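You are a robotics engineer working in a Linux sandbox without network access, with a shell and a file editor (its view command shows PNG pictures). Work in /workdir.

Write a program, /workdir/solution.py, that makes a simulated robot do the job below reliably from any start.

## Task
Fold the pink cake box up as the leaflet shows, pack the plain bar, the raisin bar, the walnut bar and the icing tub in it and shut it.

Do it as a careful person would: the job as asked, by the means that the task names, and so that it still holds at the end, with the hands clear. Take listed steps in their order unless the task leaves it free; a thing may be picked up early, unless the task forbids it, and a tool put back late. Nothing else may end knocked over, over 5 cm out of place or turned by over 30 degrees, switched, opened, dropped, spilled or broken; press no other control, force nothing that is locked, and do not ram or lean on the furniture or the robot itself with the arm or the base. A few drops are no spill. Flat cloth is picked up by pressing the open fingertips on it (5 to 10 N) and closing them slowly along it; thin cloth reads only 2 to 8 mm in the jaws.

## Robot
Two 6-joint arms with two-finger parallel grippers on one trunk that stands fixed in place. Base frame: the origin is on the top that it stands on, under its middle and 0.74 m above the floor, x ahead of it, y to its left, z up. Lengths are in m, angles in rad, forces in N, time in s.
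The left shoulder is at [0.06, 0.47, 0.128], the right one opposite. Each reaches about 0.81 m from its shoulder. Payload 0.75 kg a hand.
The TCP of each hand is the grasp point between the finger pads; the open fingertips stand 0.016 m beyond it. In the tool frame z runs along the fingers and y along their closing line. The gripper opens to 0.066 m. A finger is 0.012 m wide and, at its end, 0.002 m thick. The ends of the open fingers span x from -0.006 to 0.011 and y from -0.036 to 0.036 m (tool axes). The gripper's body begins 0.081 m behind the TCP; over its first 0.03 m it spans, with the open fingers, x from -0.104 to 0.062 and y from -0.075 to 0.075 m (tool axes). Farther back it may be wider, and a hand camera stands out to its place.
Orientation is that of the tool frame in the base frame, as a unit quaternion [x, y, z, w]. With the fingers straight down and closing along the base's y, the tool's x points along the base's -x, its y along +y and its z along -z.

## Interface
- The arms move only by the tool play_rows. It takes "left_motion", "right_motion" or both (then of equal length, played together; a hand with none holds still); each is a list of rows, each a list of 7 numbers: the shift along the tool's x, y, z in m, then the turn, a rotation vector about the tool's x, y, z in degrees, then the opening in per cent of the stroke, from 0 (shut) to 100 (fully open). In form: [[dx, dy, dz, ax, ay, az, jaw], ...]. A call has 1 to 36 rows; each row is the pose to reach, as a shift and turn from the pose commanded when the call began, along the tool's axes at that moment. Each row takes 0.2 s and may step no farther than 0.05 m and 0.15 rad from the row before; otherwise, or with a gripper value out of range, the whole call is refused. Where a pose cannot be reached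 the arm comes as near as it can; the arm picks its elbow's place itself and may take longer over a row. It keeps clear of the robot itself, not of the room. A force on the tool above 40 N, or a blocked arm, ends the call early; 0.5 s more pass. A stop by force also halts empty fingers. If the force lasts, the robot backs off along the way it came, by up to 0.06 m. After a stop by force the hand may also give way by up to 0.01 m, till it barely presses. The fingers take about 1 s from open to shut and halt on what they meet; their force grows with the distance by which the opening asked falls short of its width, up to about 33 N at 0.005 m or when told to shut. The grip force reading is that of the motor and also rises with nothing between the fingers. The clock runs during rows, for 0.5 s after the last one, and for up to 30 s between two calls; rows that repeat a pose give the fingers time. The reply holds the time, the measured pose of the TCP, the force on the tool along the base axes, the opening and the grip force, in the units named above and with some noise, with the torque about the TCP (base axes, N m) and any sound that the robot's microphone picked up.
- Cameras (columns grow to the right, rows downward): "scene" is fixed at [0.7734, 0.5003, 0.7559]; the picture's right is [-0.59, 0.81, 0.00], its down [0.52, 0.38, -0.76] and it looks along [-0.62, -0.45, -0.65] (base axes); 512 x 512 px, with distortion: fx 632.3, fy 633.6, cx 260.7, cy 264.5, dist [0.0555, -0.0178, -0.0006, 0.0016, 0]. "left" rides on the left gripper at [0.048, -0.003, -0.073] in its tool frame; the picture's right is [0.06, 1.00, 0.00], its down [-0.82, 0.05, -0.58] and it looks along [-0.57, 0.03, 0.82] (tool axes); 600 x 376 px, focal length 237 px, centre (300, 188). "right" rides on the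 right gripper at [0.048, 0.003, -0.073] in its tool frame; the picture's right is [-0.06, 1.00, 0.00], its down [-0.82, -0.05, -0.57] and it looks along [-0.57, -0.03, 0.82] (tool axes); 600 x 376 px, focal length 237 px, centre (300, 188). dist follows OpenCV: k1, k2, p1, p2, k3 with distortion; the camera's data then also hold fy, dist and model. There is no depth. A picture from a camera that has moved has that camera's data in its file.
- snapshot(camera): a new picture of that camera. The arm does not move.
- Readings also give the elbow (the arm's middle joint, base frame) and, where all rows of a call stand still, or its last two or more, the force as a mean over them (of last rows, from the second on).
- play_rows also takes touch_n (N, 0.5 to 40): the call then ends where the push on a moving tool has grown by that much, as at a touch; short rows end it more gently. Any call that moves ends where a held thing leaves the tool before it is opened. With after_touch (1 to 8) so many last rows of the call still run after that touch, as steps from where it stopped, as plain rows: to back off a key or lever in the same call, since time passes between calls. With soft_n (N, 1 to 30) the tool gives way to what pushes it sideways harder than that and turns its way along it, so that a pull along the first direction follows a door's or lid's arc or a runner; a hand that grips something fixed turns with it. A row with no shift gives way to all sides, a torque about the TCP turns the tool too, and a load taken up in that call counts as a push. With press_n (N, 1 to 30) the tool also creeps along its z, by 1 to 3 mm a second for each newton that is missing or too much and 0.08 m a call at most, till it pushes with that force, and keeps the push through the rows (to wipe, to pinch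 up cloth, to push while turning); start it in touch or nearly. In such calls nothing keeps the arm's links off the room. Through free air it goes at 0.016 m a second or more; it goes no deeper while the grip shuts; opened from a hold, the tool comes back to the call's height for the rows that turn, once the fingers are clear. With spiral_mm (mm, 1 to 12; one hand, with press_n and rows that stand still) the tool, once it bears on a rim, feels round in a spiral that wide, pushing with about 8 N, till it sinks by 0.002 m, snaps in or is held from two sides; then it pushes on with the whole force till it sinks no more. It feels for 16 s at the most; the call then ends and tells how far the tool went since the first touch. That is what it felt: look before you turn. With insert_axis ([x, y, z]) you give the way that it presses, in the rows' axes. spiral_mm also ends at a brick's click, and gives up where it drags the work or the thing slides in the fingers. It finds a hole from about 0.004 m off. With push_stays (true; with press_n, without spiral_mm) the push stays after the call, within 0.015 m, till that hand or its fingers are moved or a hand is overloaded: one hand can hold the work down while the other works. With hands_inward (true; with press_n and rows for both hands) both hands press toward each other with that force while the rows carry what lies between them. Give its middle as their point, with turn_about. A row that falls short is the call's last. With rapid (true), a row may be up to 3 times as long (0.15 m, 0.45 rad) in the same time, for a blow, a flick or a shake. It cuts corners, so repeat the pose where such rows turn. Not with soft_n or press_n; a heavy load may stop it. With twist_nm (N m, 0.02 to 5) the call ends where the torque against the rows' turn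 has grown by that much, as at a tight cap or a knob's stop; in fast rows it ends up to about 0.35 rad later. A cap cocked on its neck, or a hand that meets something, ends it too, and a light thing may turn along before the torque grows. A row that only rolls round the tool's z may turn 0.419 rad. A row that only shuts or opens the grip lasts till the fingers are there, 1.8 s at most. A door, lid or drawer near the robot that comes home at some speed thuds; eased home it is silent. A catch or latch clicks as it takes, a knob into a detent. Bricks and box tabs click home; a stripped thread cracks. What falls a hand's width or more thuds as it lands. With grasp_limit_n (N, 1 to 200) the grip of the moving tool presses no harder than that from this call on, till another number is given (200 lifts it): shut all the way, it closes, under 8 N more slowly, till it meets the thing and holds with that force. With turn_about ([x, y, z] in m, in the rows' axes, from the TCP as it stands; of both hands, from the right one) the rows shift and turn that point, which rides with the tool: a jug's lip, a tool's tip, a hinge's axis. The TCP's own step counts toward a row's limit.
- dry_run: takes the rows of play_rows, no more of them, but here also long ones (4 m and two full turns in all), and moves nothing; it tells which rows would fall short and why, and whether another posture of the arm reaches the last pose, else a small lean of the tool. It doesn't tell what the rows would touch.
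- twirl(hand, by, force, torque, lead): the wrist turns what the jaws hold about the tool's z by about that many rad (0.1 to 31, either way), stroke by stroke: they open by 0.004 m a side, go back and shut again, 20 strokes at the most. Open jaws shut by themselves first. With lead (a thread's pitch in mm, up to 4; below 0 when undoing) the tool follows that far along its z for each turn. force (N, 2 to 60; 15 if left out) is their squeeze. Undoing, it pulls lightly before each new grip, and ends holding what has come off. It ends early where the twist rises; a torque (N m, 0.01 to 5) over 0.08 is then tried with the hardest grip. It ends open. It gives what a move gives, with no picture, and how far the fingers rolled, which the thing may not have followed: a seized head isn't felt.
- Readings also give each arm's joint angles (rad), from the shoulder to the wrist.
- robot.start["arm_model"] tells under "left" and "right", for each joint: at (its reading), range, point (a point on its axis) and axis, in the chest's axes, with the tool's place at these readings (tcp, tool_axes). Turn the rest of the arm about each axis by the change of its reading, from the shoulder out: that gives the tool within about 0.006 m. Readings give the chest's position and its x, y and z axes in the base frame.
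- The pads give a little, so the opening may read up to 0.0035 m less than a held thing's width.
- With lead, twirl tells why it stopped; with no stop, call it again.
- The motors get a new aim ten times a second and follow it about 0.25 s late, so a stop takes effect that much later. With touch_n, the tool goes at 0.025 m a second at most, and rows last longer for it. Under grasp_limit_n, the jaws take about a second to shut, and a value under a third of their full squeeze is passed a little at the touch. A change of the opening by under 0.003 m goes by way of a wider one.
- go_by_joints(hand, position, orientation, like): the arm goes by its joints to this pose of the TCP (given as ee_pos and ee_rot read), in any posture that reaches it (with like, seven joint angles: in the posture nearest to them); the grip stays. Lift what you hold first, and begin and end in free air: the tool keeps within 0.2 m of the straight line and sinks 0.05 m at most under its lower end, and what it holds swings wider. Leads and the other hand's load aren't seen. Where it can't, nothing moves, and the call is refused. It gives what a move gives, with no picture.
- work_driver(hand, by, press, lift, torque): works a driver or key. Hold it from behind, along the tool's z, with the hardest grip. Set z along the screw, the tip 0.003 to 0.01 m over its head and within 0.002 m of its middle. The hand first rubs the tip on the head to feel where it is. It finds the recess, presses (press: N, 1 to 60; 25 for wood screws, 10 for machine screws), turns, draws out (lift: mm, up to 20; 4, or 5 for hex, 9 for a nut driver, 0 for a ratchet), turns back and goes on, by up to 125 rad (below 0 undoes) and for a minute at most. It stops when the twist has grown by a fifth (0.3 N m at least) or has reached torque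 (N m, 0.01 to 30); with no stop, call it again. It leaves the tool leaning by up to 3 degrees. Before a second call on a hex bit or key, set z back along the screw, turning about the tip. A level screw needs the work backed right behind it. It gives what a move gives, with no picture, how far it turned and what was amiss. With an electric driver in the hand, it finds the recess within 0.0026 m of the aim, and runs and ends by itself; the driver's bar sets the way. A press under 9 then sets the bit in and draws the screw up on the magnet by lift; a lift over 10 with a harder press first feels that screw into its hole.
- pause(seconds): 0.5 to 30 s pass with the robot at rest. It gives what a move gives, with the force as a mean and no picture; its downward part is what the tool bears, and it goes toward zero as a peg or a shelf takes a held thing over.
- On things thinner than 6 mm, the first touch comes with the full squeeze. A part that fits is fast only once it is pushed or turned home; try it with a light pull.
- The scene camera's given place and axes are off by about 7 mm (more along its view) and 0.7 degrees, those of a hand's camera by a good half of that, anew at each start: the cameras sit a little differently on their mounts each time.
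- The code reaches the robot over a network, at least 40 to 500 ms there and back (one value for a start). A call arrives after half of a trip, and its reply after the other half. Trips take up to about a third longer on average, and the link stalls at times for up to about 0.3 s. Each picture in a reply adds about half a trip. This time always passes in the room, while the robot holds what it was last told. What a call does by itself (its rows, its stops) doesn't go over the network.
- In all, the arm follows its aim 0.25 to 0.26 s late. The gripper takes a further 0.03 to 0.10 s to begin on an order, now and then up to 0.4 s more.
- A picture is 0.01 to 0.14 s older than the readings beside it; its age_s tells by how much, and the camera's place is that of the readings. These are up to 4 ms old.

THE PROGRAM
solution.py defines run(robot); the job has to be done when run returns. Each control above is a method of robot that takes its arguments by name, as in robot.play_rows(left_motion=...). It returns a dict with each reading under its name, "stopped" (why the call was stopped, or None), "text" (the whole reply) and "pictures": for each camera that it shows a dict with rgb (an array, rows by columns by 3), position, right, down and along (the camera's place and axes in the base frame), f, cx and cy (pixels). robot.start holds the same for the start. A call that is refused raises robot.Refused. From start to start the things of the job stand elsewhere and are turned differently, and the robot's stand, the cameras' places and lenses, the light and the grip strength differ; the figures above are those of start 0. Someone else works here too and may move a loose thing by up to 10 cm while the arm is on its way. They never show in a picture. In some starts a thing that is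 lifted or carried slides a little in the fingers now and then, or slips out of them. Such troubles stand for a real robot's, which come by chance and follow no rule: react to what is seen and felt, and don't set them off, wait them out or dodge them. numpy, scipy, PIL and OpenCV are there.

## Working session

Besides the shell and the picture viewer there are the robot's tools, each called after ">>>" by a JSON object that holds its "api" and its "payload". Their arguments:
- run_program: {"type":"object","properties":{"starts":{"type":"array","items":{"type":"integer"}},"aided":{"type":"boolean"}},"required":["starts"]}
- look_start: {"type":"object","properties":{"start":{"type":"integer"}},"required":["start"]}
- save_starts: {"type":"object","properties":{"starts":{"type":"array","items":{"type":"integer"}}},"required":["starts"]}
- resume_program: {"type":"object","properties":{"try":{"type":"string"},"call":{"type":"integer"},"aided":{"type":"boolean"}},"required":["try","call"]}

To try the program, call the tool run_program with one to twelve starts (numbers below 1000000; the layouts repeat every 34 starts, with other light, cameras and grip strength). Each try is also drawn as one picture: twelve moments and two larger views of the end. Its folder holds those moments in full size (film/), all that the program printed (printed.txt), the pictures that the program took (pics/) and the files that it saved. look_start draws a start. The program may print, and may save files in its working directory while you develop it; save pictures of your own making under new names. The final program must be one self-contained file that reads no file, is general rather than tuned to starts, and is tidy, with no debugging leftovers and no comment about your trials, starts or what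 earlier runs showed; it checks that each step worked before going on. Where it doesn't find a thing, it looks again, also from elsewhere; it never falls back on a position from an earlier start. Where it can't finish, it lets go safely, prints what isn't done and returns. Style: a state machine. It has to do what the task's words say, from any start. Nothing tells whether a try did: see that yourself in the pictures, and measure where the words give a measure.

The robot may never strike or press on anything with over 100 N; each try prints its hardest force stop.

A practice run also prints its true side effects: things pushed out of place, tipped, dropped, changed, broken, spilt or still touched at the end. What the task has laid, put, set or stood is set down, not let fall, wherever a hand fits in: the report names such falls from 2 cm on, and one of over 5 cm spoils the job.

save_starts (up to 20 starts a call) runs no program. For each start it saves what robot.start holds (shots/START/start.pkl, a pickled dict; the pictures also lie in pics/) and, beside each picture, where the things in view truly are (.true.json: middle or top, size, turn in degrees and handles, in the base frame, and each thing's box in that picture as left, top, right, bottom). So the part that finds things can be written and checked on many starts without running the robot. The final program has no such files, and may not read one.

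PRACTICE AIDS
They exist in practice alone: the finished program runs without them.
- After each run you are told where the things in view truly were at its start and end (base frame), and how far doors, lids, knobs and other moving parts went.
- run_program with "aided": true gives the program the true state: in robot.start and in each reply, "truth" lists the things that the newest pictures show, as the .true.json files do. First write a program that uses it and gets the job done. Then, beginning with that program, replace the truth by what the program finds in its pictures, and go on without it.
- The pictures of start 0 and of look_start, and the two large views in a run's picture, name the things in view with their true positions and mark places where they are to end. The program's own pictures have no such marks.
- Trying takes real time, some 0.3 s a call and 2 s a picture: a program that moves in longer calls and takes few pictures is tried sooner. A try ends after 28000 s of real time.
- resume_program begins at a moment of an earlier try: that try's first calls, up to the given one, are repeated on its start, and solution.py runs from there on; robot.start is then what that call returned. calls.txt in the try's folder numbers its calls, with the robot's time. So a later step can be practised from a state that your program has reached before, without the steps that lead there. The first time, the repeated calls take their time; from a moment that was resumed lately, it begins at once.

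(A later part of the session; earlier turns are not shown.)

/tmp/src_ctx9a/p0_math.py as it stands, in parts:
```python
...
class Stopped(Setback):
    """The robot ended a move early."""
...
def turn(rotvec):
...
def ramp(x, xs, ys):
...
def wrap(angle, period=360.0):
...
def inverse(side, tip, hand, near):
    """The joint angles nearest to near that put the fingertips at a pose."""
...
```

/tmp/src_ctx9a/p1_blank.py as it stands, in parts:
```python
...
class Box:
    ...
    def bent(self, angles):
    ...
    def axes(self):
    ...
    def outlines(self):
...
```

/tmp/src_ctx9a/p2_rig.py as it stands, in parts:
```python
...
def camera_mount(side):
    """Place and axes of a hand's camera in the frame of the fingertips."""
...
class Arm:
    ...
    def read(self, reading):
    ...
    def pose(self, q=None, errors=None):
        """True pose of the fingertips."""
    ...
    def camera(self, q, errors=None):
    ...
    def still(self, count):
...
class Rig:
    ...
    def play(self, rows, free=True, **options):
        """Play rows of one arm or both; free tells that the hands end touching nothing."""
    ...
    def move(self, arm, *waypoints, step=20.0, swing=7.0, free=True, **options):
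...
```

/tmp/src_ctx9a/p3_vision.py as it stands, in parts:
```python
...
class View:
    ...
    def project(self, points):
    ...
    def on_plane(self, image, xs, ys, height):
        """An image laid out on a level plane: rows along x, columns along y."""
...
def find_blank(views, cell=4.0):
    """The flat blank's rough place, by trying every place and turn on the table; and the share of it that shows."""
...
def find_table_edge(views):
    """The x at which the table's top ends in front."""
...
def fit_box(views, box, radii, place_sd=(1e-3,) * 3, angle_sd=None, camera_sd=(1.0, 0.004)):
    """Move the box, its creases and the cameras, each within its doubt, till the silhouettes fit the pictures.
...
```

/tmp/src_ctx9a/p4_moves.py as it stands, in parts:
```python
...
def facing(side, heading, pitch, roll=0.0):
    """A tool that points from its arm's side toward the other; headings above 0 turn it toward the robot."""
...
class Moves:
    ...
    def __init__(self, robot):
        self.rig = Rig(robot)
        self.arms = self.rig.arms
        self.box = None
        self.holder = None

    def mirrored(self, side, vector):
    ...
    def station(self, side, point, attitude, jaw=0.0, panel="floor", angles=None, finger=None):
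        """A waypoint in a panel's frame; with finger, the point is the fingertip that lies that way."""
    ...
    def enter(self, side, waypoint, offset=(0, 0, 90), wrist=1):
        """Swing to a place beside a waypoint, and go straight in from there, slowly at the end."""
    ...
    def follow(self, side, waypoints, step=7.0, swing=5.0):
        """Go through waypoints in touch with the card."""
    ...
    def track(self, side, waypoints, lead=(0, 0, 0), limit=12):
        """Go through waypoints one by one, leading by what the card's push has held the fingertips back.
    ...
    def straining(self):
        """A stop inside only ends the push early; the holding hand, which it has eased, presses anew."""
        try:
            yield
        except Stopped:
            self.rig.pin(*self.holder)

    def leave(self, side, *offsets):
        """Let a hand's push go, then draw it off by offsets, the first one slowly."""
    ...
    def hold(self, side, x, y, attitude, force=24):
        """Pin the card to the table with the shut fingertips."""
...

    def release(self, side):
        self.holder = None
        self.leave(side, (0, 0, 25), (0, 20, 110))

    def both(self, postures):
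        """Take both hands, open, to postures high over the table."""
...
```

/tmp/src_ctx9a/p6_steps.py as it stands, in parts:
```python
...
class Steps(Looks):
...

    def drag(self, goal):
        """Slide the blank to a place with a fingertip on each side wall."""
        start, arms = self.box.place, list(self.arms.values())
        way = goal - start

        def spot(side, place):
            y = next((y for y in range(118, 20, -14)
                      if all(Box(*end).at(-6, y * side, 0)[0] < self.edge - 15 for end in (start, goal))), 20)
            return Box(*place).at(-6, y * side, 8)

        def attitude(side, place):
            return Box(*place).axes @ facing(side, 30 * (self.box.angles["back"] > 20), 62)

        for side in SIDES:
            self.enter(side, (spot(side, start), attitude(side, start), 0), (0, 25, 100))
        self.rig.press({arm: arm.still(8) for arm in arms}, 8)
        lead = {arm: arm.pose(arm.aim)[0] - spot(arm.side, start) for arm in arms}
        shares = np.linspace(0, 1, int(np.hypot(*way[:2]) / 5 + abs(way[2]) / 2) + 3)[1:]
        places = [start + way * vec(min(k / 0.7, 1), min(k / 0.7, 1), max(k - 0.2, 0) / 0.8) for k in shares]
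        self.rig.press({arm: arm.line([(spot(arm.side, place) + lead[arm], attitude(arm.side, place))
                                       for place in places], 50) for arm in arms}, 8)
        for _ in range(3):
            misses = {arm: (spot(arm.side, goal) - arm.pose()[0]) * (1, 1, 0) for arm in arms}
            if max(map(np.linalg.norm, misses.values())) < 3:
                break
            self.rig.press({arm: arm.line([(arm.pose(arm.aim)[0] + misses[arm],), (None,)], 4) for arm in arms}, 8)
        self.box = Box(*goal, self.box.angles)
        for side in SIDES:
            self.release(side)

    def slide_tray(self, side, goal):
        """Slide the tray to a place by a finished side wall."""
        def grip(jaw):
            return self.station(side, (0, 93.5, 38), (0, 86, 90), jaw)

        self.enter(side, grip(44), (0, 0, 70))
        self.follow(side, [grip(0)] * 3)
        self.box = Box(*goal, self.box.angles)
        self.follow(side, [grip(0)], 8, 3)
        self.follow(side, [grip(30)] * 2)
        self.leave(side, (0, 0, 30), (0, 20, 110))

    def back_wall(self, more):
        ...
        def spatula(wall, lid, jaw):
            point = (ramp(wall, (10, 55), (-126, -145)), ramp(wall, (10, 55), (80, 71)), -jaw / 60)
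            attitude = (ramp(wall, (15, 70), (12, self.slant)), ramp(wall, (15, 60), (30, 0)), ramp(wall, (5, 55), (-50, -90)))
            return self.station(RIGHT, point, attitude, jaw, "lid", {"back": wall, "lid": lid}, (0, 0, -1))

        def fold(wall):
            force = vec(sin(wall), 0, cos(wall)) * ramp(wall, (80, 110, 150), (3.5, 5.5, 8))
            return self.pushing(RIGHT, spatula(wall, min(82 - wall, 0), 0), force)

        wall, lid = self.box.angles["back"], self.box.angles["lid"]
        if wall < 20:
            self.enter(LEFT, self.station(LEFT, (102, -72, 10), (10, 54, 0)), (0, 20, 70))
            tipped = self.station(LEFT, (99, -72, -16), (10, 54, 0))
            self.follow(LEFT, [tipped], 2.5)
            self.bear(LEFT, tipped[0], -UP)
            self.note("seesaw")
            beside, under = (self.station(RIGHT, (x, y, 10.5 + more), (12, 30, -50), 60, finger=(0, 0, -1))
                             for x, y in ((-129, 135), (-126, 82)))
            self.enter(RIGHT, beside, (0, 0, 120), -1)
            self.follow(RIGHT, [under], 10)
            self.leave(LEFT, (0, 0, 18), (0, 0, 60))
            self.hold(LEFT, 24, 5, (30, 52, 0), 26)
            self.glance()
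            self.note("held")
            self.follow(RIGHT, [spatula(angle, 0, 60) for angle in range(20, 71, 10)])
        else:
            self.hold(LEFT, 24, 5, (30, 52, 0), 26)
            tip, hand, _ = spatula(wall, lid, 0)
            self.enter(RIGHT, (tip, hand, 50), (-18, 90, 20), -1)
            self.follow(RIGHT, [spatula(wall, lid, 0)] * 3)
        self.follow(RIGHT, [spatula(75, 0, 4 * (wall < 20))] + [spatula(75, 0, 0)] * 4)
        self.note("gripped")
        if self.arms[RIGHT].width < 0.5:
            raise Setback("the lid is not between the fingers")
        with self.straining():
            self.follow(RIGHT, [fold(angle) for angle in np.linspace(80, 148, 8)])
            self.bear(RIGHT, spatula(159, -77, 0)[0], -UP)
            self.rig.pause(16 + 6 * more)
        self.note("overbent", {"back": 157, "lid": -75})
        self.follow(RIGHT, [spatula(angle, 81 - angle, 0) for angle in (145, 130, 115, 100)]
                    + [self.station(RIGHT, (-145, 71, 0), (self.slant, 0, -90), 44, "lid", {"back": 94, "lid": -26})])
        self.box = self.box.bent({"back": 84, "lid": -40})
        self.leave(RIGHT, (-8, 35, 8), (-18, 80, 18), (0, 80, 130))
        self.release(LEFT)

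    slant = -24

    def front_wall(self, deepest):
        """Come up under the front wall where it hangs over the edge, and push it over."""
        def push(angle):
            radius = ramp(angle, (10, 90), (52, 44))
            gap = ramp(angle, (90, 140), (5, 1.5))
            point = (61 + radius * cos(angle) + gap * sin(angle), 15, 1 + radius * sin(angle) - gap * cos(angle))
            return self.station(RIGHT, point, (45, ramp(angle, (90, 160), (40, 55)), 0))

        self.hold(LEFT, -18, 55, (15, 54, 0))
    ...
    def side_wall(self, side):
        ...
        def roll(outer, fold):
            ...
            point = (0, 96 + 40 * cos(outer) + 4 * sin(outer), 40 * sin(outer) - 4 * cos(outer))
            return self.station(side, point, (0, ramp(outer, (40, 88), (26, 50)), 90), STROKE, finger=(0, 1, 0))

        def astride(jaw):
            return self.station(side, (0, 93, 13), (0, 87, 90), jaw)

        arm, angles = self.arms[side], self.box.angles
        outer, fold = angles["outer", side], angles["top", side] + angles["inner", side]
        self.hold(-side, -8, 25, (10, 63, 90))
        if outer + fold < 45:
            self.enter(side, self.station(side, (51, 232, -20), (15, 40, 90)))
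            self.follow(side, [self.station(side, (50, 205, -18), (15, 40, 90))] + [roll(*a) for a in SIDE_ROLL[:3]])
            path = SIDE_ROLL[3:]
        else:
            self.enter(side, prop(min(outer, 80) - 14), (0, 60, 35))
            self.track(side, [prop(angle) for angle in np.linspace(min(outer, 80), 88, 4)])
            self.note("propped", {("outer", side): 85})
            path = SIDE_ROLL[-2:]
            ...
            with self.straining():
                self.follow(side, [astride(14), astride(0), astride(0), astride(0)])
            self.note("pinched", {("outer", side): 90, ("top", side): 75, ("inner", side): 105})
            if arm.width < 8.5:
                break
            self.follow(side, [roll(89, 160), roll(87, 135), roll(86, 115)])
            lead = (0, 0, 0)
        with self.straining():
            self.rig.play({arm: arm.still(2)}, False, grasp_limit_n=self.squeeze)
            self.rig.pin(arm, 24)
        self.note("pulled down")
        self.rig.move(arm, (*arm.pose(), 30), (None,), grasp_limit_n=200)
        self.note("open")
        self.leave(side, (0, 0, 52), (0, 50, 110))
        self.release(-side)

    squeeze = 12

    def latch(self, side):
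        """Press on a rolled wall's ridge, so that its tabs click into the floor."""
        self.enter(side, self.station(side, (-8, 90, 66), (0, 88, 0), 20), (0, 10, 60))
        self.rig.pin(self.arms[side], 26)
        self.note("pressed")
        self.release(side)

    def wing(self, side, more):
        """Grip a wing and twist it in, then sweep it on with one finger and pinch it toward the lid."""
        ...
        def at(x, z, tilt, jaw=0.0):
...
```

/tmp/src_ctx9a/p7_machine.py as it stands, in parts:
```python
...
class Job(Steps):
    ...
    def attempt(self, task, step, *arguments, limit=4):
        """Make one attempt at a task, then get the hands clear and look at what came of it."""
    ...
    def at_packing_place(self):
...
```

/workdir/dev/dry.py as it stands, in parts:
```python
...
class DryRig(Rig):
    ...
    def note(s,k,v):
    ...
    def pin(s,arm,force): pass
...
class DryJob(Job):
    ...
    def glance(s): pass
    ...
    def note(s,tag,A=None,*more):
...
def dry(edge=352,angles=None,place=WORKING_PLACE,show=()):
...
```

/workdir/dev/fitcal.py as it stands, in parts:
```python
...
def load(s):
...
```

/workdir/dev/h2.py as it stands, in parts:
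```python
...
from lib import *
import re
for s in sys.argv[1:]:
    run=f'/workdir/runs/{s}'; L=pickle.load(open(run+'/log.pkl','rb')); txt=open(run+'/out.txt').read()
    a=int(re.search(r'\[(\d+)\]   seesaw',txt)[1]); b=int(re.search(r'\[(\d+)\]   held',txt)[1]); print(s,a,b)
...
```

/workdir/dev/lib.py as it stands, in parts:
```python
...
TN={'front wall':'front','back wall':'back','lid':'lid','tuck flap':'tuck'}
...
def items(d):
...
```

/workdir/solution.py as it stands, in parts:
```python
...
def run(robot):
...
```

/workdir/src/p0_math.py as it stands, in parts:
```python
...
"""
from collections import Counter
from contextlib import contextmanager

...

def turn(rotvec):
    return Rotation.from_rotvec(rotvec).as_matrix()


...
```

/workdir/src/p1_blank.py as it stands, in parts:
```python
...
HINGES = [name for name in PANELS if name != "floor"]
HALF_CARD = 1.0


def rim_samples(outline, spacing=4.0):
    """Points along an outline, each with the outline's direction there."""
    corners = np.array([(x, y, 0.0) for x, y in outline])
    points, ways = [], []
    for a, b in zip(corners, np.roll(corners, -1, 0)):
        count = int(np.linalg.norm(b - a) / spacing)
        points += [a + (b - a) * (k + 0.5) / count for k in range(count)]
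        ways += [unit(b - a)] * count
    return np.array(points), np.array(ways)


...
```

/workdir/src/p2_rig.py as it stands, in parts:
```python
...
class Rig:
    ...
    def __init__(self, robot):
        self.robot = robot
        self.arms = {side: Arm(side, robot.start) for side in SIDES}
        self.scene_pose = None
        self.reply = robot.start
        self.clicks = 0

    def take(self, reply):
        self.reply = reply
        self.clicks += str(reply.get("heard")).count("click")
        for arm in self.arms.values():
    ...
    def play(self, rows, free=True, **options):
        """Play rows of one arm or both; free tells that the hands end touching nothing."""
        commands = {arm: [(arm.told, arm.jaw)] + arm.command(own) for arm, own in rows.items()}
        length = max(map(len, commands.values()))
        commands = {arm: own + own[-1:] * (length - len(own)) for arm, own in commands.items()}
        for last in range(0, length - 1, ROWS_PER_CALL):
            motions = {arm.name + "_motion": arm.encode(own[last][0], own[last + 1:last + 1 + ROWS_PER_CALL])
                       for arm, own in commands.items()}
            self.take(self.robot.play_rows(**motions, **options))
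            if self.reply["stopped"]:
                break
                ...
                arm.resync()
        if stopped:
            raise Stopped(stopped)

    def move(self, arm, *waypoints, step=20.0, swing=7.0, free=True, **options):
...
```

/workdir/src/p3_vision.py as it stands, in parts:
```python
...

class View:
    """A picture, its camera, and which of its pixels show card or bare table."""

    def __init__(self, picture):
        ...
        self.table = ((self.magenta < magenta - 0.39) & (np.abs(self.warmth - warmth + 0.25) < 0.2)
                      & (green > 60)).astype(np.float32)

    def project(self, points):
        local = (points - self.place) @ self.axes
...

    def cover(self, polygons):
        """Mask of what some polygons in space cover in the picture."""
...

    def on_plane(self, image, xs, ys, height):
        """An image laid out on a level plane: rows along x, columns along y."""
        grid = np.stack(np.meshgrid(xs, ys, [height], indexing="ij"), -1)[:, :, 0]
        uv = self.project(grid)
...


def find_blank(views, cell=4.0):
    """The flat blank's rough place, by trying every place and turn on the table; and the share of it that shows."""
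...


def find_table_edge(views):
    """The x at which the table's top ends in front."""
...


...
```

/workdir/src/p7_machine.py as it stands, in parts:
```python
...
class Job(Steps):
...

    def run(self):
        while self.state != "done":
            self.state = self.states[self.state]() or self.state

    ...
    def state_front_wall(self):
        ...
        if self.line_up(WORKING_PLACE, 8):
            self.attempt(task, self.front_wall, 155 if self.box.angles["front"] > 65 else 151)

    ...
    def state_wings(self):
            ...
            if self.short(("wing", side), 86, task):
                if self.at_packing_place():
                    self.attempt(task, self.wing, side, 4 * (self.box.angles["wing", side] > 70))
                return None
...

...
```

View /workdir/v/w1.png

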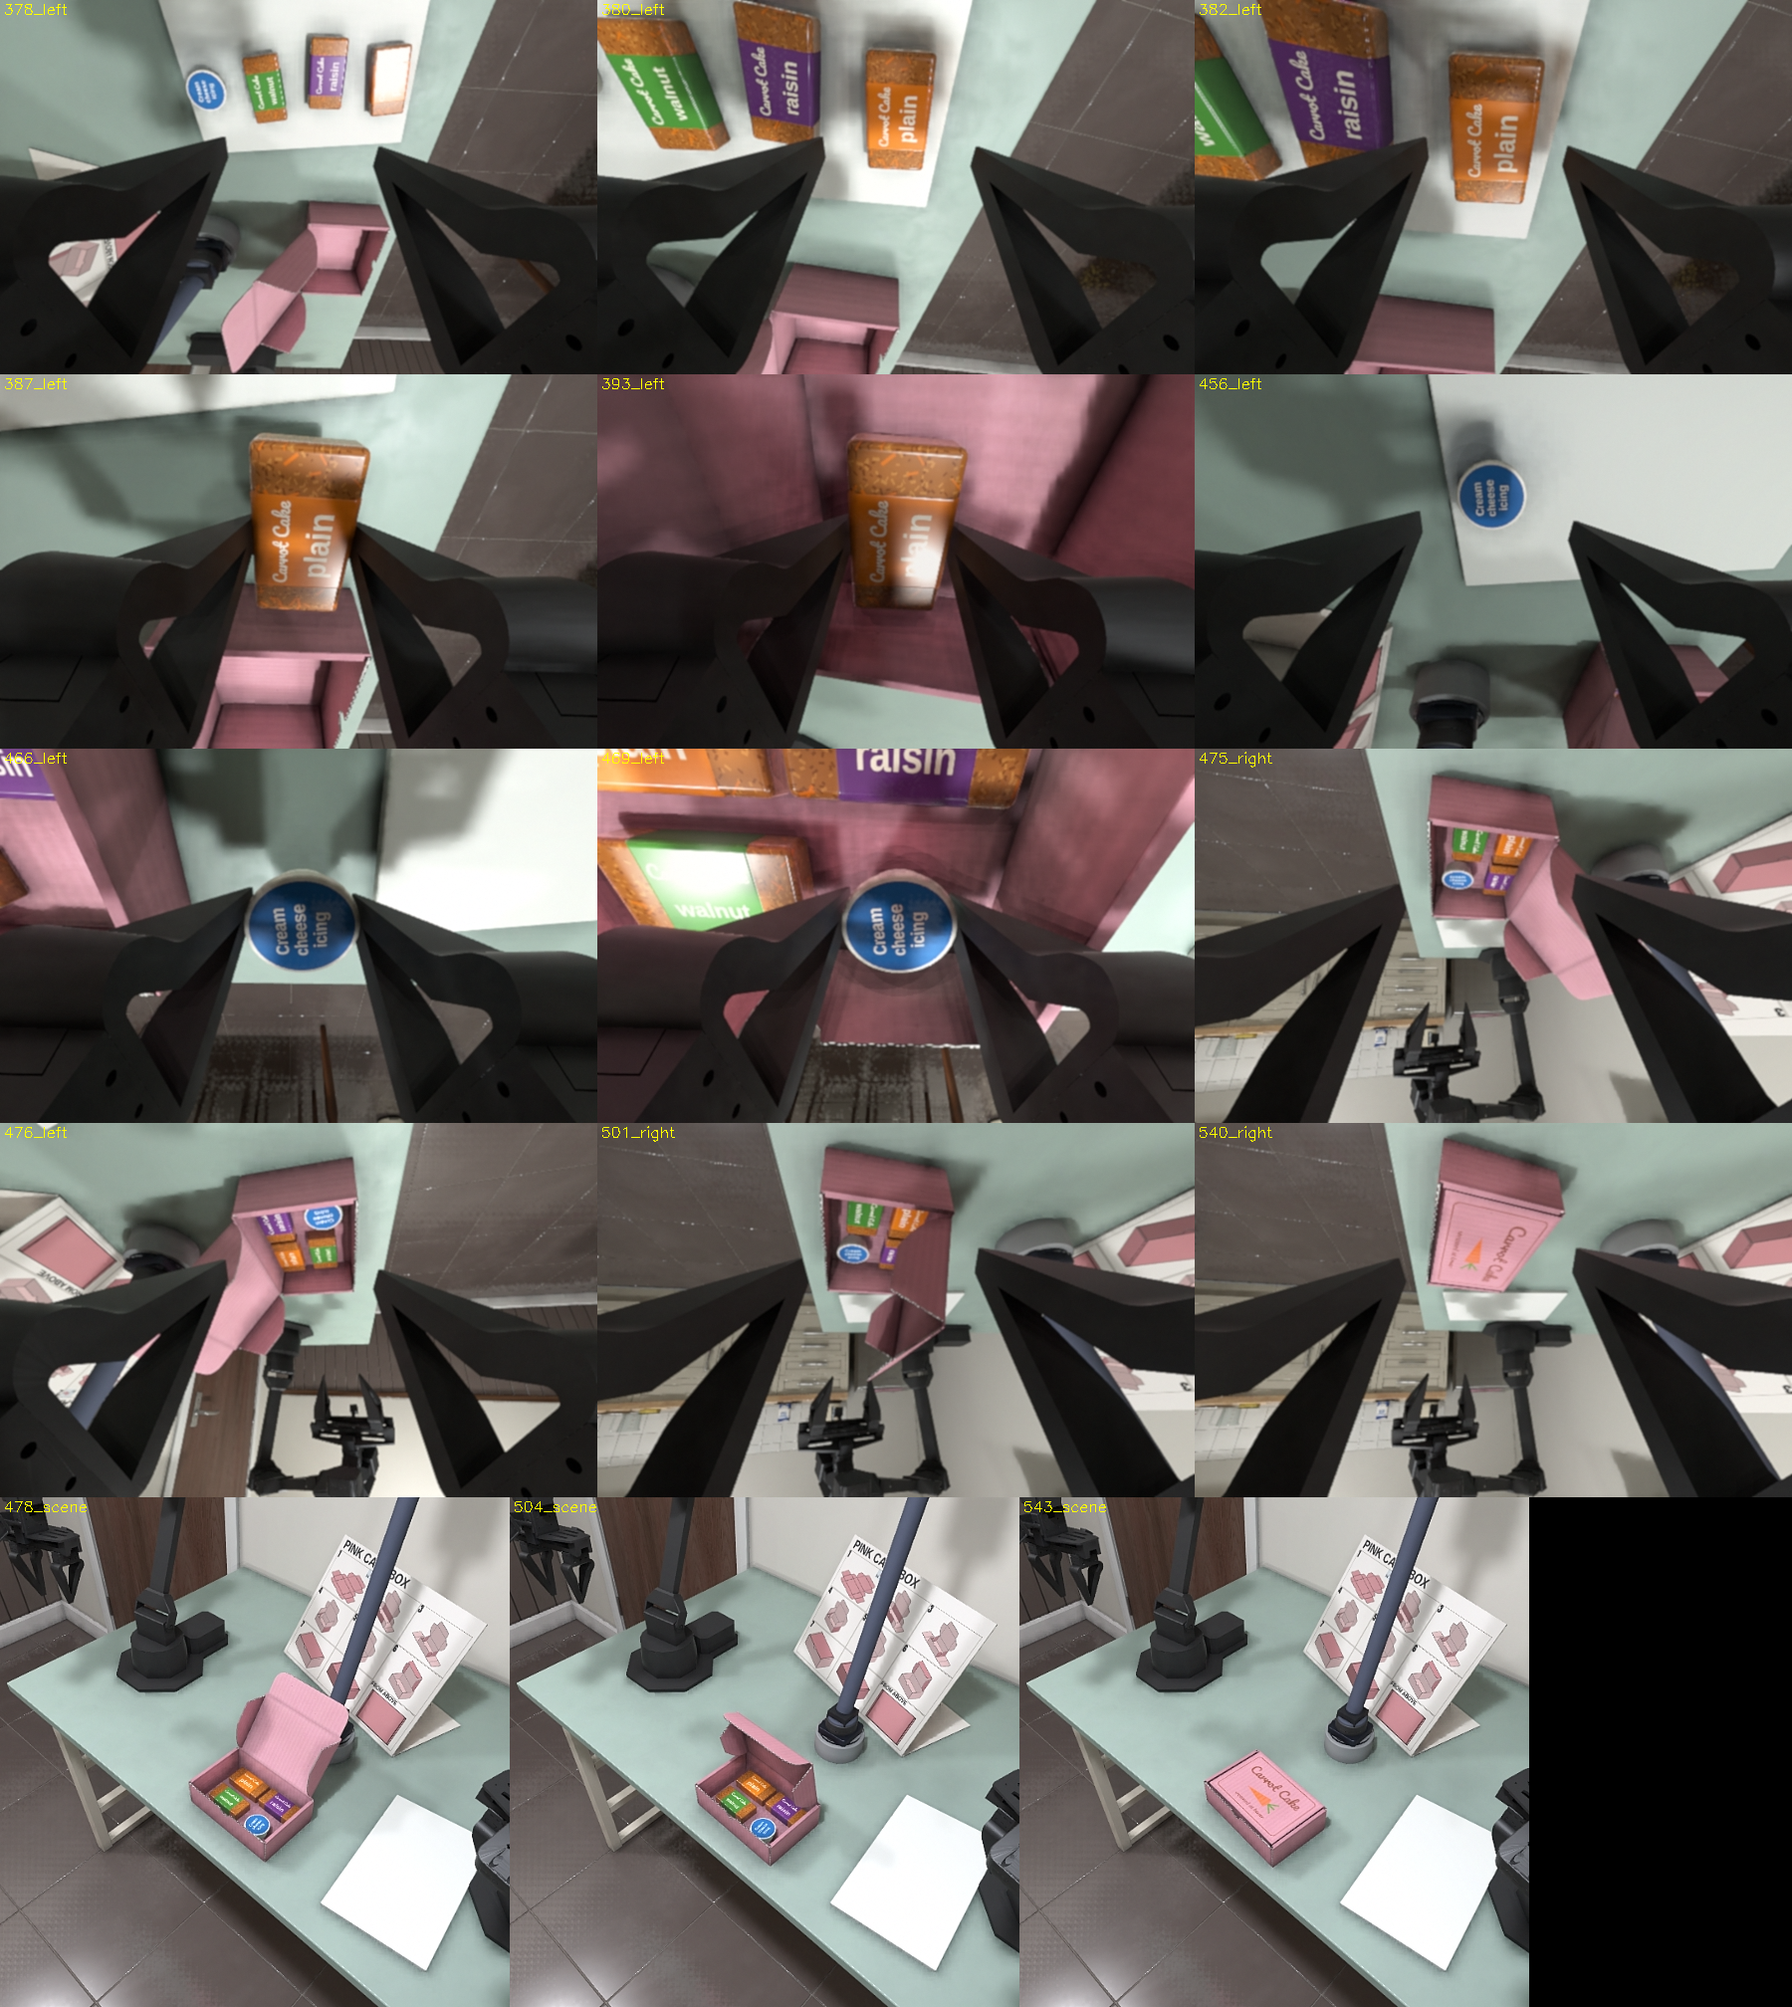

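```bash
cd /workdir
python - <<'EOF'
import re
def sub(f,a,b,n=1):
    p=f'/workdir/src/{f}.py'; s=open(p).read(); assert s.count(a)>=1,(f,a); assert n!=1 or s.count(a)==1,(f,a,s.count(a)); open(p,'w').write(s.replace(a,b))
# ---- rig: holder, resume after a false loss
sub('p0_math','from collections import Counter\n','import re\nfrom collections import Counter\n')
sub('p2_rig','''        self.clicks = 0

''','''        self.clicks = 0
        self.holder = None  # the arm that pins the card, and its force
        self.laden = False

''')
sub('p2_rig','''        """Play rows of one arm or both; free tells that the hands end touching nothing."""
''','''        """Play rows of one arm or both; free tells that the hands end touching nothing.

        Card that springs from between the fingers ends a call too; the rest of the rows is then played on.
        """
''')
sub('p2_rig','''        if stopped:
            raise Stopped(stopped)
''','''        if stopped and (self.laden or "left the tool" not in stopped):
            raise Stopped(stopped)
        if stopped:
            row = last + int(re.search(r"\\d+|$", stopped)[0] or 1)
            if self.holder and self.holder[0] not in rows:
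                self.pin(*self.holder)
            self.play({arm: own[min(row, len(own)) - 1:] for arm, own in rows.items()}, free, **options)
''')
sub('p4_moves','''        self.box = None
        self.holder = None
''','''        self.box = None
''')
s=open('/workdir/src/p4_moves.py').read().replace('self.holder','self.rig.holder'); open('/workdir/src/p4_moves.py','w').write(s)
sub('p4_moves','''        except Stopped:
            self.rig.pin(*self.rig.holder)
''','''        except Stopped:
            if self.rig.holder:
                self.rig.pin(*self.rig.holder)
''')
sub('p4_moves','''    def release(self, side):
''','''    def hold_ear(self, side, wall, force=20):
        """Grip a folded ear and take it down to the floor, which keeps its wall upright; then pin the card."""
        def astride(z, jaw):
            return self.station(side, (35 if wall == "front" else -33, 92, z), (0, 72, 90), jaw)

        self.enter(side, astride(17, 40), (0, 25, 75))
        self.follow(side, [astride(17, 0)] * 3 + [astride(7, 0)], 3)
        self.rig.pin(self.arms[side], force)
        self.rig.holder = self.arms[side], force

    def release(self, side):
        arm = self.arms[side]
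        if arm.width > 0.7:
            self.rig.holder = None
            self.rig.move(arm, (*arm.pose(), 26), (None,))
''')
EOF
sed -n '/def release/,/def both/p' src/p4_moves.py; grep -n "release(" src/*.py
```

```text
    def release(self, side):
        arm = self.arms[side]
        if arm.width > 0.7:
            self.rig.holder = None
            self.rig.move(arm, (*arm.pose(), 26), (None,))
        self.rig.holder = None
        self.leave(side, (0, 0, 25), (0, 20, 110))

    def both(self, postures):
src/p4_moves.py:116:    def release(self, side):
src/p4_moves.py:142:                self.release(arm.side)
src/p6_steps.py:41:            self.release(side)
src/p6_steps.py:100:        self.release(LEFT)
src/p6_steps.py:123:        self.release(LEFT)
src/p6_steps.py:153:        self.release(-side)
src/p6_steps.py:203:        self.release(-side)
src/p6_steps.py:212:        self.release(side)
src/p6_steps.py:248:        self.release(-side)
```

```bash
cd /workdir; cat > dev/ed.py <<'EOF'
def sub(f,a,b):
    p=f'/workdir/src/{f}.py'; s=open(p).read(); assert s.count(a)==1,(f,a,s.count(a)); open(p,'w').write(s.replace(a,b))
def between(f,a,z,b):
    p=f'/workdir/src/{f}.py'; s=open(p).read(); assert s.count(a)==1,(f,a,s.count(a)); i=s.index(a); k=s.index(z,i+1) if z else len(s); open(p,'w').write(s[:i]+b+s[k:])
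EOF
cd dev; python - <<'EOF'
from ed import *
between('p4_moves','    def hold_ear(','    def both(','''    def hold_ear(self, side, wall, force=20):
        """Grip a folded ear and take it down to the floor, which keeps its wall upright; then pin the card."""
        def astride(z, jaw):
            return self.station(side, (33 if wall == "front" else -30, 92, z), (0, 85, 90), jaw)

        self.enter(side, astride(17, 40), (0, 15, 75))
        self.follow(side, [astride(17, 0)] * 3 + [astride(7, 0)], 3)
        self.rig.pin(self.arms[side], force)
        self.rig.holder = self.arms[side], force

    def release(self, side):
        """Take a pressing hand off the card."""
        arm, self.rig.holder = self.arms[side], None
        if 0.7 < arm.width < 10:
            self.rig.move(arm, (*arm.pose(), 26), (None,))
        self.leave(side, (0, 0, 25), (0, 0, 65), (0, 20, 110))

''')
between('p6_steps','        def spot(side, place):','        def attitude(','''        def free(side, x, y):
            ends = [Box(*end).at(x, y * side, 0) for end in (start, goal)]
            return all(end[0] < self.edge - 15 and np.hypot(*end[:2]) > 140
                       and np.hypot(end[0] - 60, end[1] - 470 * side) > 225 for end in ends)

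        flat = self.box.angles["back"] < 20
        options = [(x, y) for y in range(142, 20, -12) for x in ((-6, 45, -45) if flat else (-6, -16))]
        spots = {side: next((xy for xy in options if free(side, *xy)), (-6, 20)) for side in SIDES}

        def spot(side, place):
            return Box(*place).at(spots[side][0], spots[side][1] * side, 8)

''')
sub('p6_steps','facing(side, 30 * (self.box.angles["back"] > 20), 62)','facing(side, 0 if flat else 30, 62)')
s=open('/workdir/src/p6_steps.py').read(); i=s.index('def drag'); k=s.index('def slide_tray')
s=s[:i]+s[i:k].replace('for arm in arms}, 8)','for arm in arms}, 10)')+s[k:]; open('/workdir/src/p6_steps.py','w').write(s)
between('p6_steps','            self.enter(LEFT, self.station(LEFT, (102','            self.note("held")','''            self.enter(LEFT, self.station(LEFT, (102, -72, 10), (10, 54, 0)), (0, 20, 70))
            self.follow(LEFT, [self.station(LEFT, (99, -72, -13), (10, 54, 0))], 2.5)
            self.note("seesaw")
            self.enter(RIGHT, under(-129, 135), (0, 0, 120), -1)
            self.follow(RIGHT, [under(-126, 80)], 10)
            self.leave(LEFT, (0, 0, 18), (0, 0, 60))
            self.hold(LEFT, 24, 5, (30, 52, 0), 26)
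            self.glance()
            self.track(RIGHT, [under(-126, 78)] * 2, limit=6)
''')
sub('p6_steps','''        def fold(wall):
''','''        def under(x, y):
            return self.station(RIGHT, (x, y, 10.5), (8, 30, -58), STROKE, finger=(0, 0, -1))

        def fold(wall):
''')
sub('p6_steps','ramp(wall, (10, 55), (80, 71))','ramp(wall, (10, 55), (76, 71))')
sub('p6_steps','(12, self.slant)','(8, -33)')
sub('p6_steps','(self.slant, 0, -90)','(-33, 0, -90)')
sub('p6_steps','''    slant = -24

''','')
sub('p6_steps','''    squeeze = 12

''','')
sub('p6_steps','''            self.rig.play({arm: arm.still(2)}, False, grasp_limit_n=self.squeeze)
''','''            self.rig.play({arm: arm.still(2)}, False, grasp_limit_n=12)
''')
sub('p6_steps','''        self.hold(-side, -8, 25, (10, 63, 90))
''','''        if outer + fold < 45 or angles["outer", -side] > 25:
            self.hold(-side, -8, 25, (10, 63, 90))
        else:
            self.hold_ear(-side, "front" if angles["front"] < angles["back"] - 2 else "back")
''')
sub('p7_machine','155 if self.box.angles["front"] > 65 else 151','153 if self.box.angles["front"] > 65 else 147')
between('p7_machine','        if self.at_packing_place():\n            if angles["tuck"] < 30','\n\ndef run(','''        if angles["tuck"] > 30 and angles["lid"] > 5:
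            self.attempt("shut the lid", self.shut)
        elif angles["lid"] > -20 or self.at_packing_place():
            self.attempt("crease the tuck", self.crease)
''')
EOF
grep -n "more" /workdir/src/p6_steps.py | head; cat > t_dry.py <<'EOF'
from dry import *
DryRig.holder=None
for edge in (305,352):
    print('EDGE',edge)
    j=dry(edge,None,LIFTING_PLACE)
    def do(f,*a): f(*a); j.note(f.__name__.upper())
    do(j.back_wall,0)
    do(j.drag,WORKING_PLACE+(edge,0,0))
    j.box=j.box.bent({(w+' ear',k):88 for w in('back','front') for k in SIDES}|{'front':90,('outer',-1):51,('top',-1):36,('inner',-1):70})
    do(j.side_wall,-1)
    j.box=j.box.bent({'front':78,('outer',-1):51,('top',-1):36,('inner',-1):70})
    do(j.side_wall,-1)
for k in range(34):
    f=glob.glob(f'/workdir/shots/{k}/pics/*scene.true.json')[0]; t=json.load(open(f)); t=t if isinstance(t,list) else t.get('things',t)
    b=[x for x in t if x['name']=='pink cake box'][0]; p=vec(b['centre'][0]*1000,b['centre'][1]*1000,wrap(b['yaw']-90,180))
    for edge in (305,352):
        j=dry(edge); j.box=Box(*p); j.rig.panels=False; j.drag(LIFTING_PLACE+(edge,0,0)); w={a:round(v[0]) for a,v in j.rig.worst.items() if v[0]<(25 if 'pole' in a or 'hands' in a else 8) and a!='step'}
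        if w: print(k,edge,w)
EOF
python t_dry.py 2>&1 | cut -c1-250
```

```text
62:    def back_wall(self, more):
101:            self.rig.pause(16 + 6 * more)
220:    def wing(self, side, more):
248:        self.track(side, [sweep(angle) for angle in (62, 76, 90, 105, 120, 135, 147, 156 + more)])
EDGE 305
seesaw  
held  r.sing=2@4 r.SELF=9@5
gripped  
overbent  
BACK_WALL  r.rail/wing-=5@18 r.f+/lid=0@18 r.f+/wing-=0@18
DRAG  r.sing=2@21 r.rail/wing-=1@26
propped  l.cam/lid=12@33 l.cam/wing+=11@33
level  
pinched  
pulled down  
open  r.f+/fe-=5@48 r.f+/be-=5@48 r.f+/out-=6@48 r.f+/top-=2@48 r.f+/in-=1@48 r.f-/fe-=3@48 r.f-/be-=2@48 r.f-/out-=2@48 r.f-/top-=7@48 r.f-/in-=5@48
SIDE_WALL  r.f+/in-=12@49 r.f-/fe-=12@49 r.f-/be-=12@49 l.f+/be+=4@50 l.f-/be+=5@50 l.cam/lid=12@50 l.cam/wing+=11@50
propped  
level  
pinched  
pulled down  
open  r.f+/fe-=5@69 r.f+/be-=5@69 r.f+/out-=6@69 r.f+/top-=2@69 r.f+/in-=1@69 r.f-/fe-=2@69 r.f-/be-=2@69 r.f-/out-=2@69 r.f-/top-=7@69 r.f-/in-=5@69
SIDE_WALL  r.f+/in-=12@70 r.f-/be-=12@70 l.f+/fe+=5@71 l.f-/fe+=5@71
EDGE 352
seesaw  
held  r.sing=2@4
gripped  
overbent  
BACK_WALL  r.rail/wing-=5@17 r.f+/lid=0@17 r.f+/wing-=0@17
DRAG  r.sing=2@20 r.rail/wing-=1@25
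propped  l.cam/lid=12@32 l.cam/wing+=11@32
level  
pinched  
pulled down  
open  r.f+/fe-=5@47 r.f+/be-=5@47 r.f+/out-=6@47 r.f+/top-=2@47 r.f+/in-=1@47 r.f-/fe-=3@47 r.f-/be-=2@47 r.f-/out-=2@47 r.f-/top-=7@47 r.f-/in-=5@47
SIDE_WALL  r.f+/in-=12@48 r.f-/fe-=12@48 r.f-/be-=12@48 l.f+/be+=4@49 l.f-/be+=5@49 l.cam/lid=12@49 l.cam/wing+=11@49
propped  
level  
pinched  
pulled down  
open  r.f+/fe-=5@68 r.f+/be-=5@68 r.f+/out-=6@68 r.f+/top-=2@68 r.f+/in-=1@68 r.f-/fe-=2@68 r.f-/be-=2@68 r.f-/out-=2@68 r.f-/top-=7@68 r.f-/in-=5@68
SIDE_WALL  r.f+/in-=12@69 r.f-/be-=12@69 l.f+/fe+=5@70 l.f-/fe+=5@70
6 305 {'r.SELF': 4}
6 352 {'r.SELF': 4}
7 305 {'r.SELF': 0}
7 352 {'r.SELF': 0}
8 305 {'r.SELF': -7}
8 352 {'r.SELF': -7}
10 305 {'r.SELF': 1}
10 352 {'r.SELF': 1}
12 305 {'r.SELF': -8}
12 352 {'r.SELF': -8}
15 305 {'r.SELF': 2, 'l.rail/pole': 25}
15 352 {'r.SELF': 2, 'l.rail/pole': 25}
19 305 {'r.SELF': 6, 'l.rail/pole': 20}
19 352 {'r.SELF': 6, 'l.rail/pole': 20}
22 305 {'r.SELF': -3}
22 352 {'r.SELF': -3}
24 305 {'r.SELF': 0}
24 352 {'r.SELF': 0}
```

```bash
cd /workdir/dev; python - <<'EOF'
from ed import *
sub('p6_steps','> 225 for end','> 240 for end')
sub('p6_steps','facing(side, 0 if flat else 30, 62)','(facing(side, 0, 68) if flat else facing(side, 30, 62))')
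sub('p6_steps','if flat else (-6, -16))]','if flat else (10, -6))]')
sub('p4_moves','else -30, 92, z)','else -27, 92, z)')
EOF
python t_dry.py 2>&1 | cut -c1-250 | grep -E '^[0-9]|DRAG'; cat > t.py <<'EOF'
from dry import *
DryRig.holder=None
for edge in (305,352):
  for pl,A in (((-45,-95,24),{'back':83,'lid':-42}),((-45,-95,33),{'back':83,'lid':-42}),((-30,-95,8),{'back':83,'lid':-42}),((-50,-100,-13),{'back':83,'lid':-42,'front':90}),((-20,-90,3),{'back':83,'lid':-42,'front':90,('back ear',1):88,('back ear',-1):88})):
    j=dry(edge,A,vec(*pl)); j.drag(WORKING_PLACE+(edge,0,0)); j.note(str(pl))
EOF
python t.py
```

```text
DRAG  r.sing=2@21 r.rail/wing-=7@26
DRAG  r.sing=2@20 r.rail/wing-=7@25
15 305 {'l.rail/pole': 22}
15 352 {'l.rail/pole': 22}
19 305 {'l.rail/pole': 19}
19 352 {'l.rail/pole': 19}
(-45, -95, 24)  r.rail/wing-=7@6
(-45, -95, 33)  r.rail/wing-=1@6 r.rail/lid=6@6
(-30, -95, 8)  
(-50, -100, -13)  r.f-/fe-=7@7
(-20, -90, 3)  l.f+/fe+=7@10
(-45, -95, 24)  r.rail/wing-=7@6
(-45, -95, 33)  r.rail/wing-=1@6 r.rail/lid=6@6
(-30, -95, 8)  
(-50, -100, -13)  r.f-/fe-=7@7
(-20, -90, 3)  l.f+/fe+=7@9
```

```bash
cd /workdir/dev; python - <<'EOF'
from ed import *
sub('p3_vision','''                      & (green > 60)).astype(np.float32)
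''','''                      & (green > 60)).astype(np.float32)
        self.bare = (1 - self.card) * (np.maximum(red, green) > 70)  # what is darker may be a hand before the card
''')
between('p3_vision','    def cover(self, polygons):','    def on_plane(','''    def polygon(self, corners):
        """The pixels of a polygon's corners, cut off close before the camera."""
        depth, kept = (corners - self.place) @ self.axes[:, 2] - 10, []
        if depth.min() > 0:
            return self.project(corners)
        for a, b, da, db in zip(corners, np.roll(corners, -1, 0), depth, np.roll(depth, -1)):
            kept += [a] * int(da > 0) + ([a + (b - a) * da / (da - db)] if da * db < 0 else [])
        return self.project(np.array(kept)) if kept else np.full((3, 2), -9.0)

    def cover(self, polygons):
        """Mask of what some polygons in space cover in the picture."""
        return np.max([filled(self.polygon(corners), self.card.shape) for corners in polygons], 0)

''')
sub('p3_vision','''class View:
''','''def filled(uv, shape):
    return cv2.fillPoly(np.zeros(shape, np.uint8), [np.round(uv * 16).astype(np.int32)], 1, cv2.LINE_8, 4)


class View:
''')
sub('p3_vision','''    def on_plane(self, image, xs, ys, height):
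        """An image laid out on a level plane: rows along x, columns along y."""
''','''    def on_plane(self, image, xs, ys, height):
        """An image laid out on a level plane: rows along x, columns along y; 0 beyond the picture."""
''')
between('p3_vision','def find_blank(','def find_table_edge(','''def search_place(views, box, panels, reach, swing, cell=4.0):
    """The place within a reach and a swing at which the low rims of some panels lie on card in all pictures."""
    frames = Box(0, 0, 0, box.angles).frames()
    points = np.vstack([RIMS[name][0][::3] @ frames[name][0].T + frames[name][1] for name in panels])
    points = points[points[:, 2] < 62]
    levels, span, margin = np.round(points[:, 2] / 8).astype(int), int(reach / cell), int(310 / cell)
    xs, ys = box.place[:2, None] + cell * np.arange(-span - margin, span + margin + 1)
    solid = {}
    for level in set(levels):
        card, bare = (np.array([view.on_plane(cv2.blur(getattr(view, kind), (3, 3)), xs, ys, max(8 * level, 2))
                                for view in views]) for kind in ("card", "bare"))
        solid[level] = cv2.GaussianBlur(card.max(0) - 1.5 * bare.max(0), (0, 0), 0.8)
    best = (-np.inf, None)
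    for yaw in box.place[2] + np.arange(-swing, swing + 1, 2):
        cells = np.round(points @ rz(np.radians(yaw)).T / cell).astype(int) + margin
        score = sum(solid[level][i:i + 2 * span + 1, j:j + 2 * span + 1] for (i, j, _), level in zip(cells, levels))
        i, j = np.unravel_index(np.argmax(score), score.shape)
        if score[i, j] > best[0]:
            best = (score[i, j], Box(xs[i + margin], ys[j + margin], yaw, box.angles))
    return best[1], best[0] / len(points)


def misfits(view, shapes, pixels=9000):
    """How badly each of some shapes explains a picture: card where its panels are, and each panel of one shade."""
    moving = [name for name in PANELS if any(np.abs(shape[name] - shapes[0][name]).max() > 0.01 for shape in shapes)]
    polygons = [{name: view.polygon(shape[name]) for name in moving or PANELS} for shape in shapes]
    corners = np.vstack([uv for own in polygons for uv in own.values()])
    size = view.card.shape[::-1]
    low, high = (np.clip(edge, 0, size).astype(int) for edge in (corners.min(0) - 6, corners.max(0) + 6))
    if (high - low).min() < 4:
        return np.zeros(len(shapes))
    stride = int(np.sqrt(np.prod(high - low) / pixels)) + 1
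    window = np.s_[low[1]:high[1]:stride, low[0]:high[0]:stride]
    card, bare, shade = view.card[window], view.bare[window], np.log(view.light[window])
    x, y = ((np.arange(low[k], high[k], stride, dtype=np.float32) - view.centre[k]) / view.focal[k] for k in (0, 1))

    def paint(labels, nearness, name, corners, uv):
        normal = np.cross(corners[1] - corners[0], corners[-1] - corners[0])
        a, b, c = normal @ view.axes / (normal @ (corners[0] - view.place) + 1e-6)
        own = (a * x + c) + b * y[:, None]
        shown = filled((uv - low) / stride, card.shape).view(bool) & (own > nearness)
        labels[shown], nearness[shown] = NUMBERS[name], own[shown]

    still = np.zeros(card.shape, int), np.full(card.shape, -1.0)
    for name in PANELS.keys() - polygons[0].keys():
        paint(*still, name, shapes[0][name], view.polygon(shapes[0][name]))
    costs, on_card = [], card > 0
    for shape, own in zip(shapes, polygons):
        labels, nearness = (layer.copy() for layer in still)
        for name, uv in own.items():
            paint(labels, nearness, name, shape[name], uv)
        owners, shades = labels[on_card], shade[on_card]
        means = np.bincount(owners, shades) / np.maximum(np.bincount(owners), 1)
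        spread = 0.6 * np.minimum(((shades - means[owners]) / 0.3) ** 2, 1)
        costs.append(np.where(owners > 0, spread, 1).sum() + bare[labels > 0].sum())
    return np.array(costs) * stride ** 2


def best_fitting(views, boxes, extra=0.0):
    shapes = [box.outlines() for box in boxes]
    return boxes[np.argmin(sum(misfits(view, shapes) for view in views) + extra)]


def search_angles(views, box, hinges, reach, step):
    """Try each of some creases at other angles, alone and with the next crease bent back as far."""
    for hinge in hinges:
        kind, side = (hinge, None) if isinstance(hinge, str) else hinge
        fold = {("top", side): 0.5, ("inner", side): 0.5}
        moves = {"back": [{"back": 1, "lid": -1}], "lid": [{"lid": 1, "tuck": -1}], "inner": None,
                 "outer": [{hinge: 1} | {name: -share for name, share in fold.items()}]}.get(kind, [])
        for move in [] if moves is None else [fold] if kind == "top" else [{hinge: 1}] + moves:
            boxes, changes = [], []
            for change in np.arange(-reach, reach + 1, step):
                angles = {name: box.angles[name] + share * change for name, share in move.items()}
                if change == 0 or all(LIMITS[name][0] <= angle <= LIMITS[name][1] for name, angle in angles.items()):
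                    boxes.append(box.bent(angles))
                    changes.append(abs(change))
            box = best_fitting(views, boxes, 0.3 * vec(*changes))
    return box


''')
between('p1_blank','HALF_CARD = 1.0','\n\ndef rim_samples','''NUMBERS = {name: number for number, name in enumerate(PANELS, 1)}
LIMITS = {name: {"front": (-8, 125), "back": (-4, 125), "lid": (-65, 105), "tuck": (-25, 115), "outer": (-4, 96),
                 "top": (-4, 100), "inner": (-4, 120)}.get(name if isinstance(name, str) else name[0], (-50, 125))
          for name in HINGES}
HALF_CARD = 1.0
''')
sub('p0_math','''def turn(rotvec):
    return Rotation.from_rotvec(rotvec).as_matrix()
''','''def turn(rotvec):
    return cv2.Rodrigues(np.asarray(rotvec, float))[0]
''')
EOF
cat > data.py <<'EOF'
"""offline views from logged runs"""
from lib import *
import re
class Run:
    def __init__(s,name):
        s.name=name; s.dir=f'/workdir/runs/{name}'; s.L={e[0]:e for e in pickle.load(open(s.dir+'/log.pkl','rb'))}; s.scene=None
        s.steps=[(m[1],int(m[3])) for m in (re.match(r'== (.*) (\d) t=\d+ \[(\d+)\]',l) for l in open(s.dir+'/out.txt')) if m]
        s.snaps=[n for n,e in s.L.items() if e[1]=='snapshot']
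        s.first=next(n for n in s.snaps if n>20 and 'scene' in s.L[n][3])
    def view(s,n):
        e=s.L[n]; (c,p),=e[3].items(); v=View(dict(p,rgb=cv2.imread(f'{s.dir}/{n:03d}_{c}.png')[...,::-1])); v.name=c; v.n=n
        if c=='scene':
            if s.scene: v.place,v.axes=s.scene
            return v
        side=LEFT if c=='left' else RIGHT; r=next(s.L[k][2] for k in range(n,0,-1) if c+'_joint angles' in s.L[k][2])
        arm=Arm(side,r); arm.errors=e[5][side]; place,axes=camera_mount(side); hand=v.axes@axes.T
        v.arm,v.q=arm,inverse(side,v.place-hand@place,hand,arm.q); v.place,v.axes=arm.camera(v.q); return v
    def truth(s,n): return Box(*s.L[n][4][0],s.L[n][4][1])
    def fresh(s,n): return {TN[k] for k,t in s.L[n][6].items() if k in TN and t['n']>=n-5}
    def watch(s,n): return [s.view(k) for k in [k for k in s.snaps if k<=n][-3:]]
    def calibrate(s):
        v=s.view(s.first); fit_box([v],s.truth(s.first),(14,10,7,5,4,3,3),camera_sd=(7,0.012)); s.scene=v.place,v.axes
EOF
cat > t_find.py <<'EOF'
from data import *
for k in range(34):
    st=pickle.load(open(f'/workdir/shots/{k}/start.pkl','rb')); t=json.load(open(glob.glob(f'/workdir/shots/{k}/pics/*scene.true.json')[0])); t=t if isinstance(t,list) else t.get('things',t)
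    b=[x for x in t if x['name']=='pink cake box'][0]; p=vec(b['centre'][0]*1000,b['centre'][1]*1000,wrap(b['yaw']-90,180))
    t0=time.time(); B,sc=search_place([View(st['pictures']['scene'])],Box(220,-80,0),PANELS,200,56); print(k,B.place-p,f'{sc:.2f}',end=' | ')
print(time.time()-t0)
EOF
python t_find.py
```

```text
0 [-27.   8.   2.] 0.53 | 1 [-6. 14.  0.] 0.61 | 2 [-1. 21.  0.] 0.72 | 3 [-24.  -8.   1.] 0.59 | 4 [-4.  5.  1.] 0.59 | 5 [-13.   8.   0.] 0.79 | 6 [19.  8.  1.] 0.75 | 7 [-1.  5.  1.] 0.50 | 8 [ 9. 18. -2.] 0.53 | 9 [50. 11.  1.] 0.56 | 10 [ 0. 19. 13.] 0.54 | 11 [  3.  -2. -15.] 0.53 | 12 [20. -3.  9.] 0.56 | 13 [ 3. -7.  0.] 0.57 | 14 [  9. -12.  -8.] 0.55 | 15 [-15.  -6.  -2.] 0.62 | 16 [-1. 17.  0.] 0.66 | 17 [-8. -4.  0.] 0.58 | 18 [30. 10.  8.] 0.54 | 19 [10.  1. -5.] 0.59 | 20 [-22. -59. -90.] 0.63 | 21 [-11. -10.  -3.] 0.60 | 22 [ -4. -28.  -1.] 0.60 | 23 [-15.   1.   2.] 0.53 | 24 [ 3. 16. -1.] 0.30 | 25 [-10.  10.  -1.] 0.63 | 26 [14. -5. 12.] 0.55 | 27 [-11. -57. -95.] 0.56 | 28 [-6. 10.  0.] 0.64 | 29 [ 5.  9. -3.] 0.27 | 30 [ 28.  -4. -10.] 0.63 | 31 [ 4.  5. -7.] 0.57 | 32 [ 21. -13. -12.] 0.50 | 33 [21. -8. 12.] 0.59 | 0.3908114433288574
```

```bash
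cd /workdir/dev; python - <<'EOF'
from ed import *
sub('p3_vision','''        self.bare = (1 - self.card) * (np.maximum(red, green) > 70)  # what is darker may be a hand before the card
''','''        high, low = np.max([red, green, blue], 0), np.min([red, green, blue], 0)
        self.bare = (1 - self.card) * (high > 70) * (low > 0.5 * high)  # neither card, nor a hand, nor food
''')
between('p3_vision','def search_place(','def misfits(','''def search_place(views, box, panels, reach, swing, cell=4.0):
    """The place within a reach and a swing at which some flat panels lie on card in all pictures, with none around.

    Gives the box and a score of up to 1.
    """
    span, half = int(reach / cell), int(320 / cell)
    xs, ys = box.place[:2, None] + cell * np.arange(-span - half, span + half + 1)
    card, bare = (np.max([view.on_plane(getattr(view, kind), xs, ys, 2) for view in views], 0)
                  for kind in ("card", "bare"))
    solid, best = card * (1 - bare), (-np.inf, None)
    for yaw in box.place[2] + np.arange(-swing, swing + 1, 2):
        outlines = Box(0, 0, yaw, box.angles).outlines()
        masks = {name: filled(corners[:, 1::-1] / cell + half, (2 * half + 1,) * 2) for name, corners in outlines.items()}
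        flat = np.max([masks[name] for name in panels if outlines[name][:, 2].max() < 12], 0).astype(np.float32)
        whole = np.max(list(masks.values()), 0).astype(np.float32)
        border = cv2.dilate(whole, np.ones((9, 9))) - whole
        score = (cv2.matchTemplate(solid, flat - border, cv2.TM_CCORR)
                 - cv2.matchTemplate(bare, flat, cv2.TM_CCORR)) / flat.sum()
        i, j = np.unravel_index(np.argmax(score), score.shape)
        if score[i, j] > best[0]:
            best = (score[i, j], Box(xs[i + half], ys[j + half], yaw, box.angles))
    return best[1], best[0]


''')
EOF
python t_find.py
```

```text
0 [-19.   0.   0.] 0.83 | 1 [-2. 14. -2.] 0.80 | 2 [-1. 21.  0.] 0.87 | 3 [-24.  -8.   1.] 0.80 | 4 [  0. -11.  -1.] 0.75 | 5 [-17.   8.   0.] 0.93 | 6 [23.  4. -1.] 0.82 | 7 [ -1. -15.  -1.] 0.66 | 8 [21.  6.  0.] 0.78 | 9 [10.  7.  1.] 0.80 | 10 [-4. 11. -1.] 0.79 | 11 [-5. -2. -1.] 0.81 | 12 [12. -7. -1.] 0.85 | 13 [3. 1. 0.] 0.78 | 14 [ 5. -4.  0.] 0.79 | 15 [-15.  -6.   0.] 0.87 | 16 [-1. 17.  0.] 0.85 | 17 [-8.  0.  0.] 0.78 | 18 [ 2. -2.  0.] 0.79 | 19 [-2.  5.  1.] 0.90 | 20 [10.  1.  0.] 0.87 | 21 [1. 6. 1.] 0.81 | 22 [  0. -28.   1.] 0.85 | 23 [ -3. -11.   0.] 0.75 | 24 [11.  4. -1.] 0.35 | 25 [-6. 10. -1.] 0.76 | 26 [-2. -5.  2.] 0.81 | 27 [21.  7.  1.] 0.77 | 28 [-2.  6.  0.] 0.83 | 29 [ 5.  9. -1.] 0.42 | 30 [16.  4.  0.] 0.89 | 31 [-4. 13. -1.] 0.86 | 32 [  5. -13.   0.] 0.72 | 33 [ 17. -12.   0.] 0.87 | 0.5676009654998779
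```

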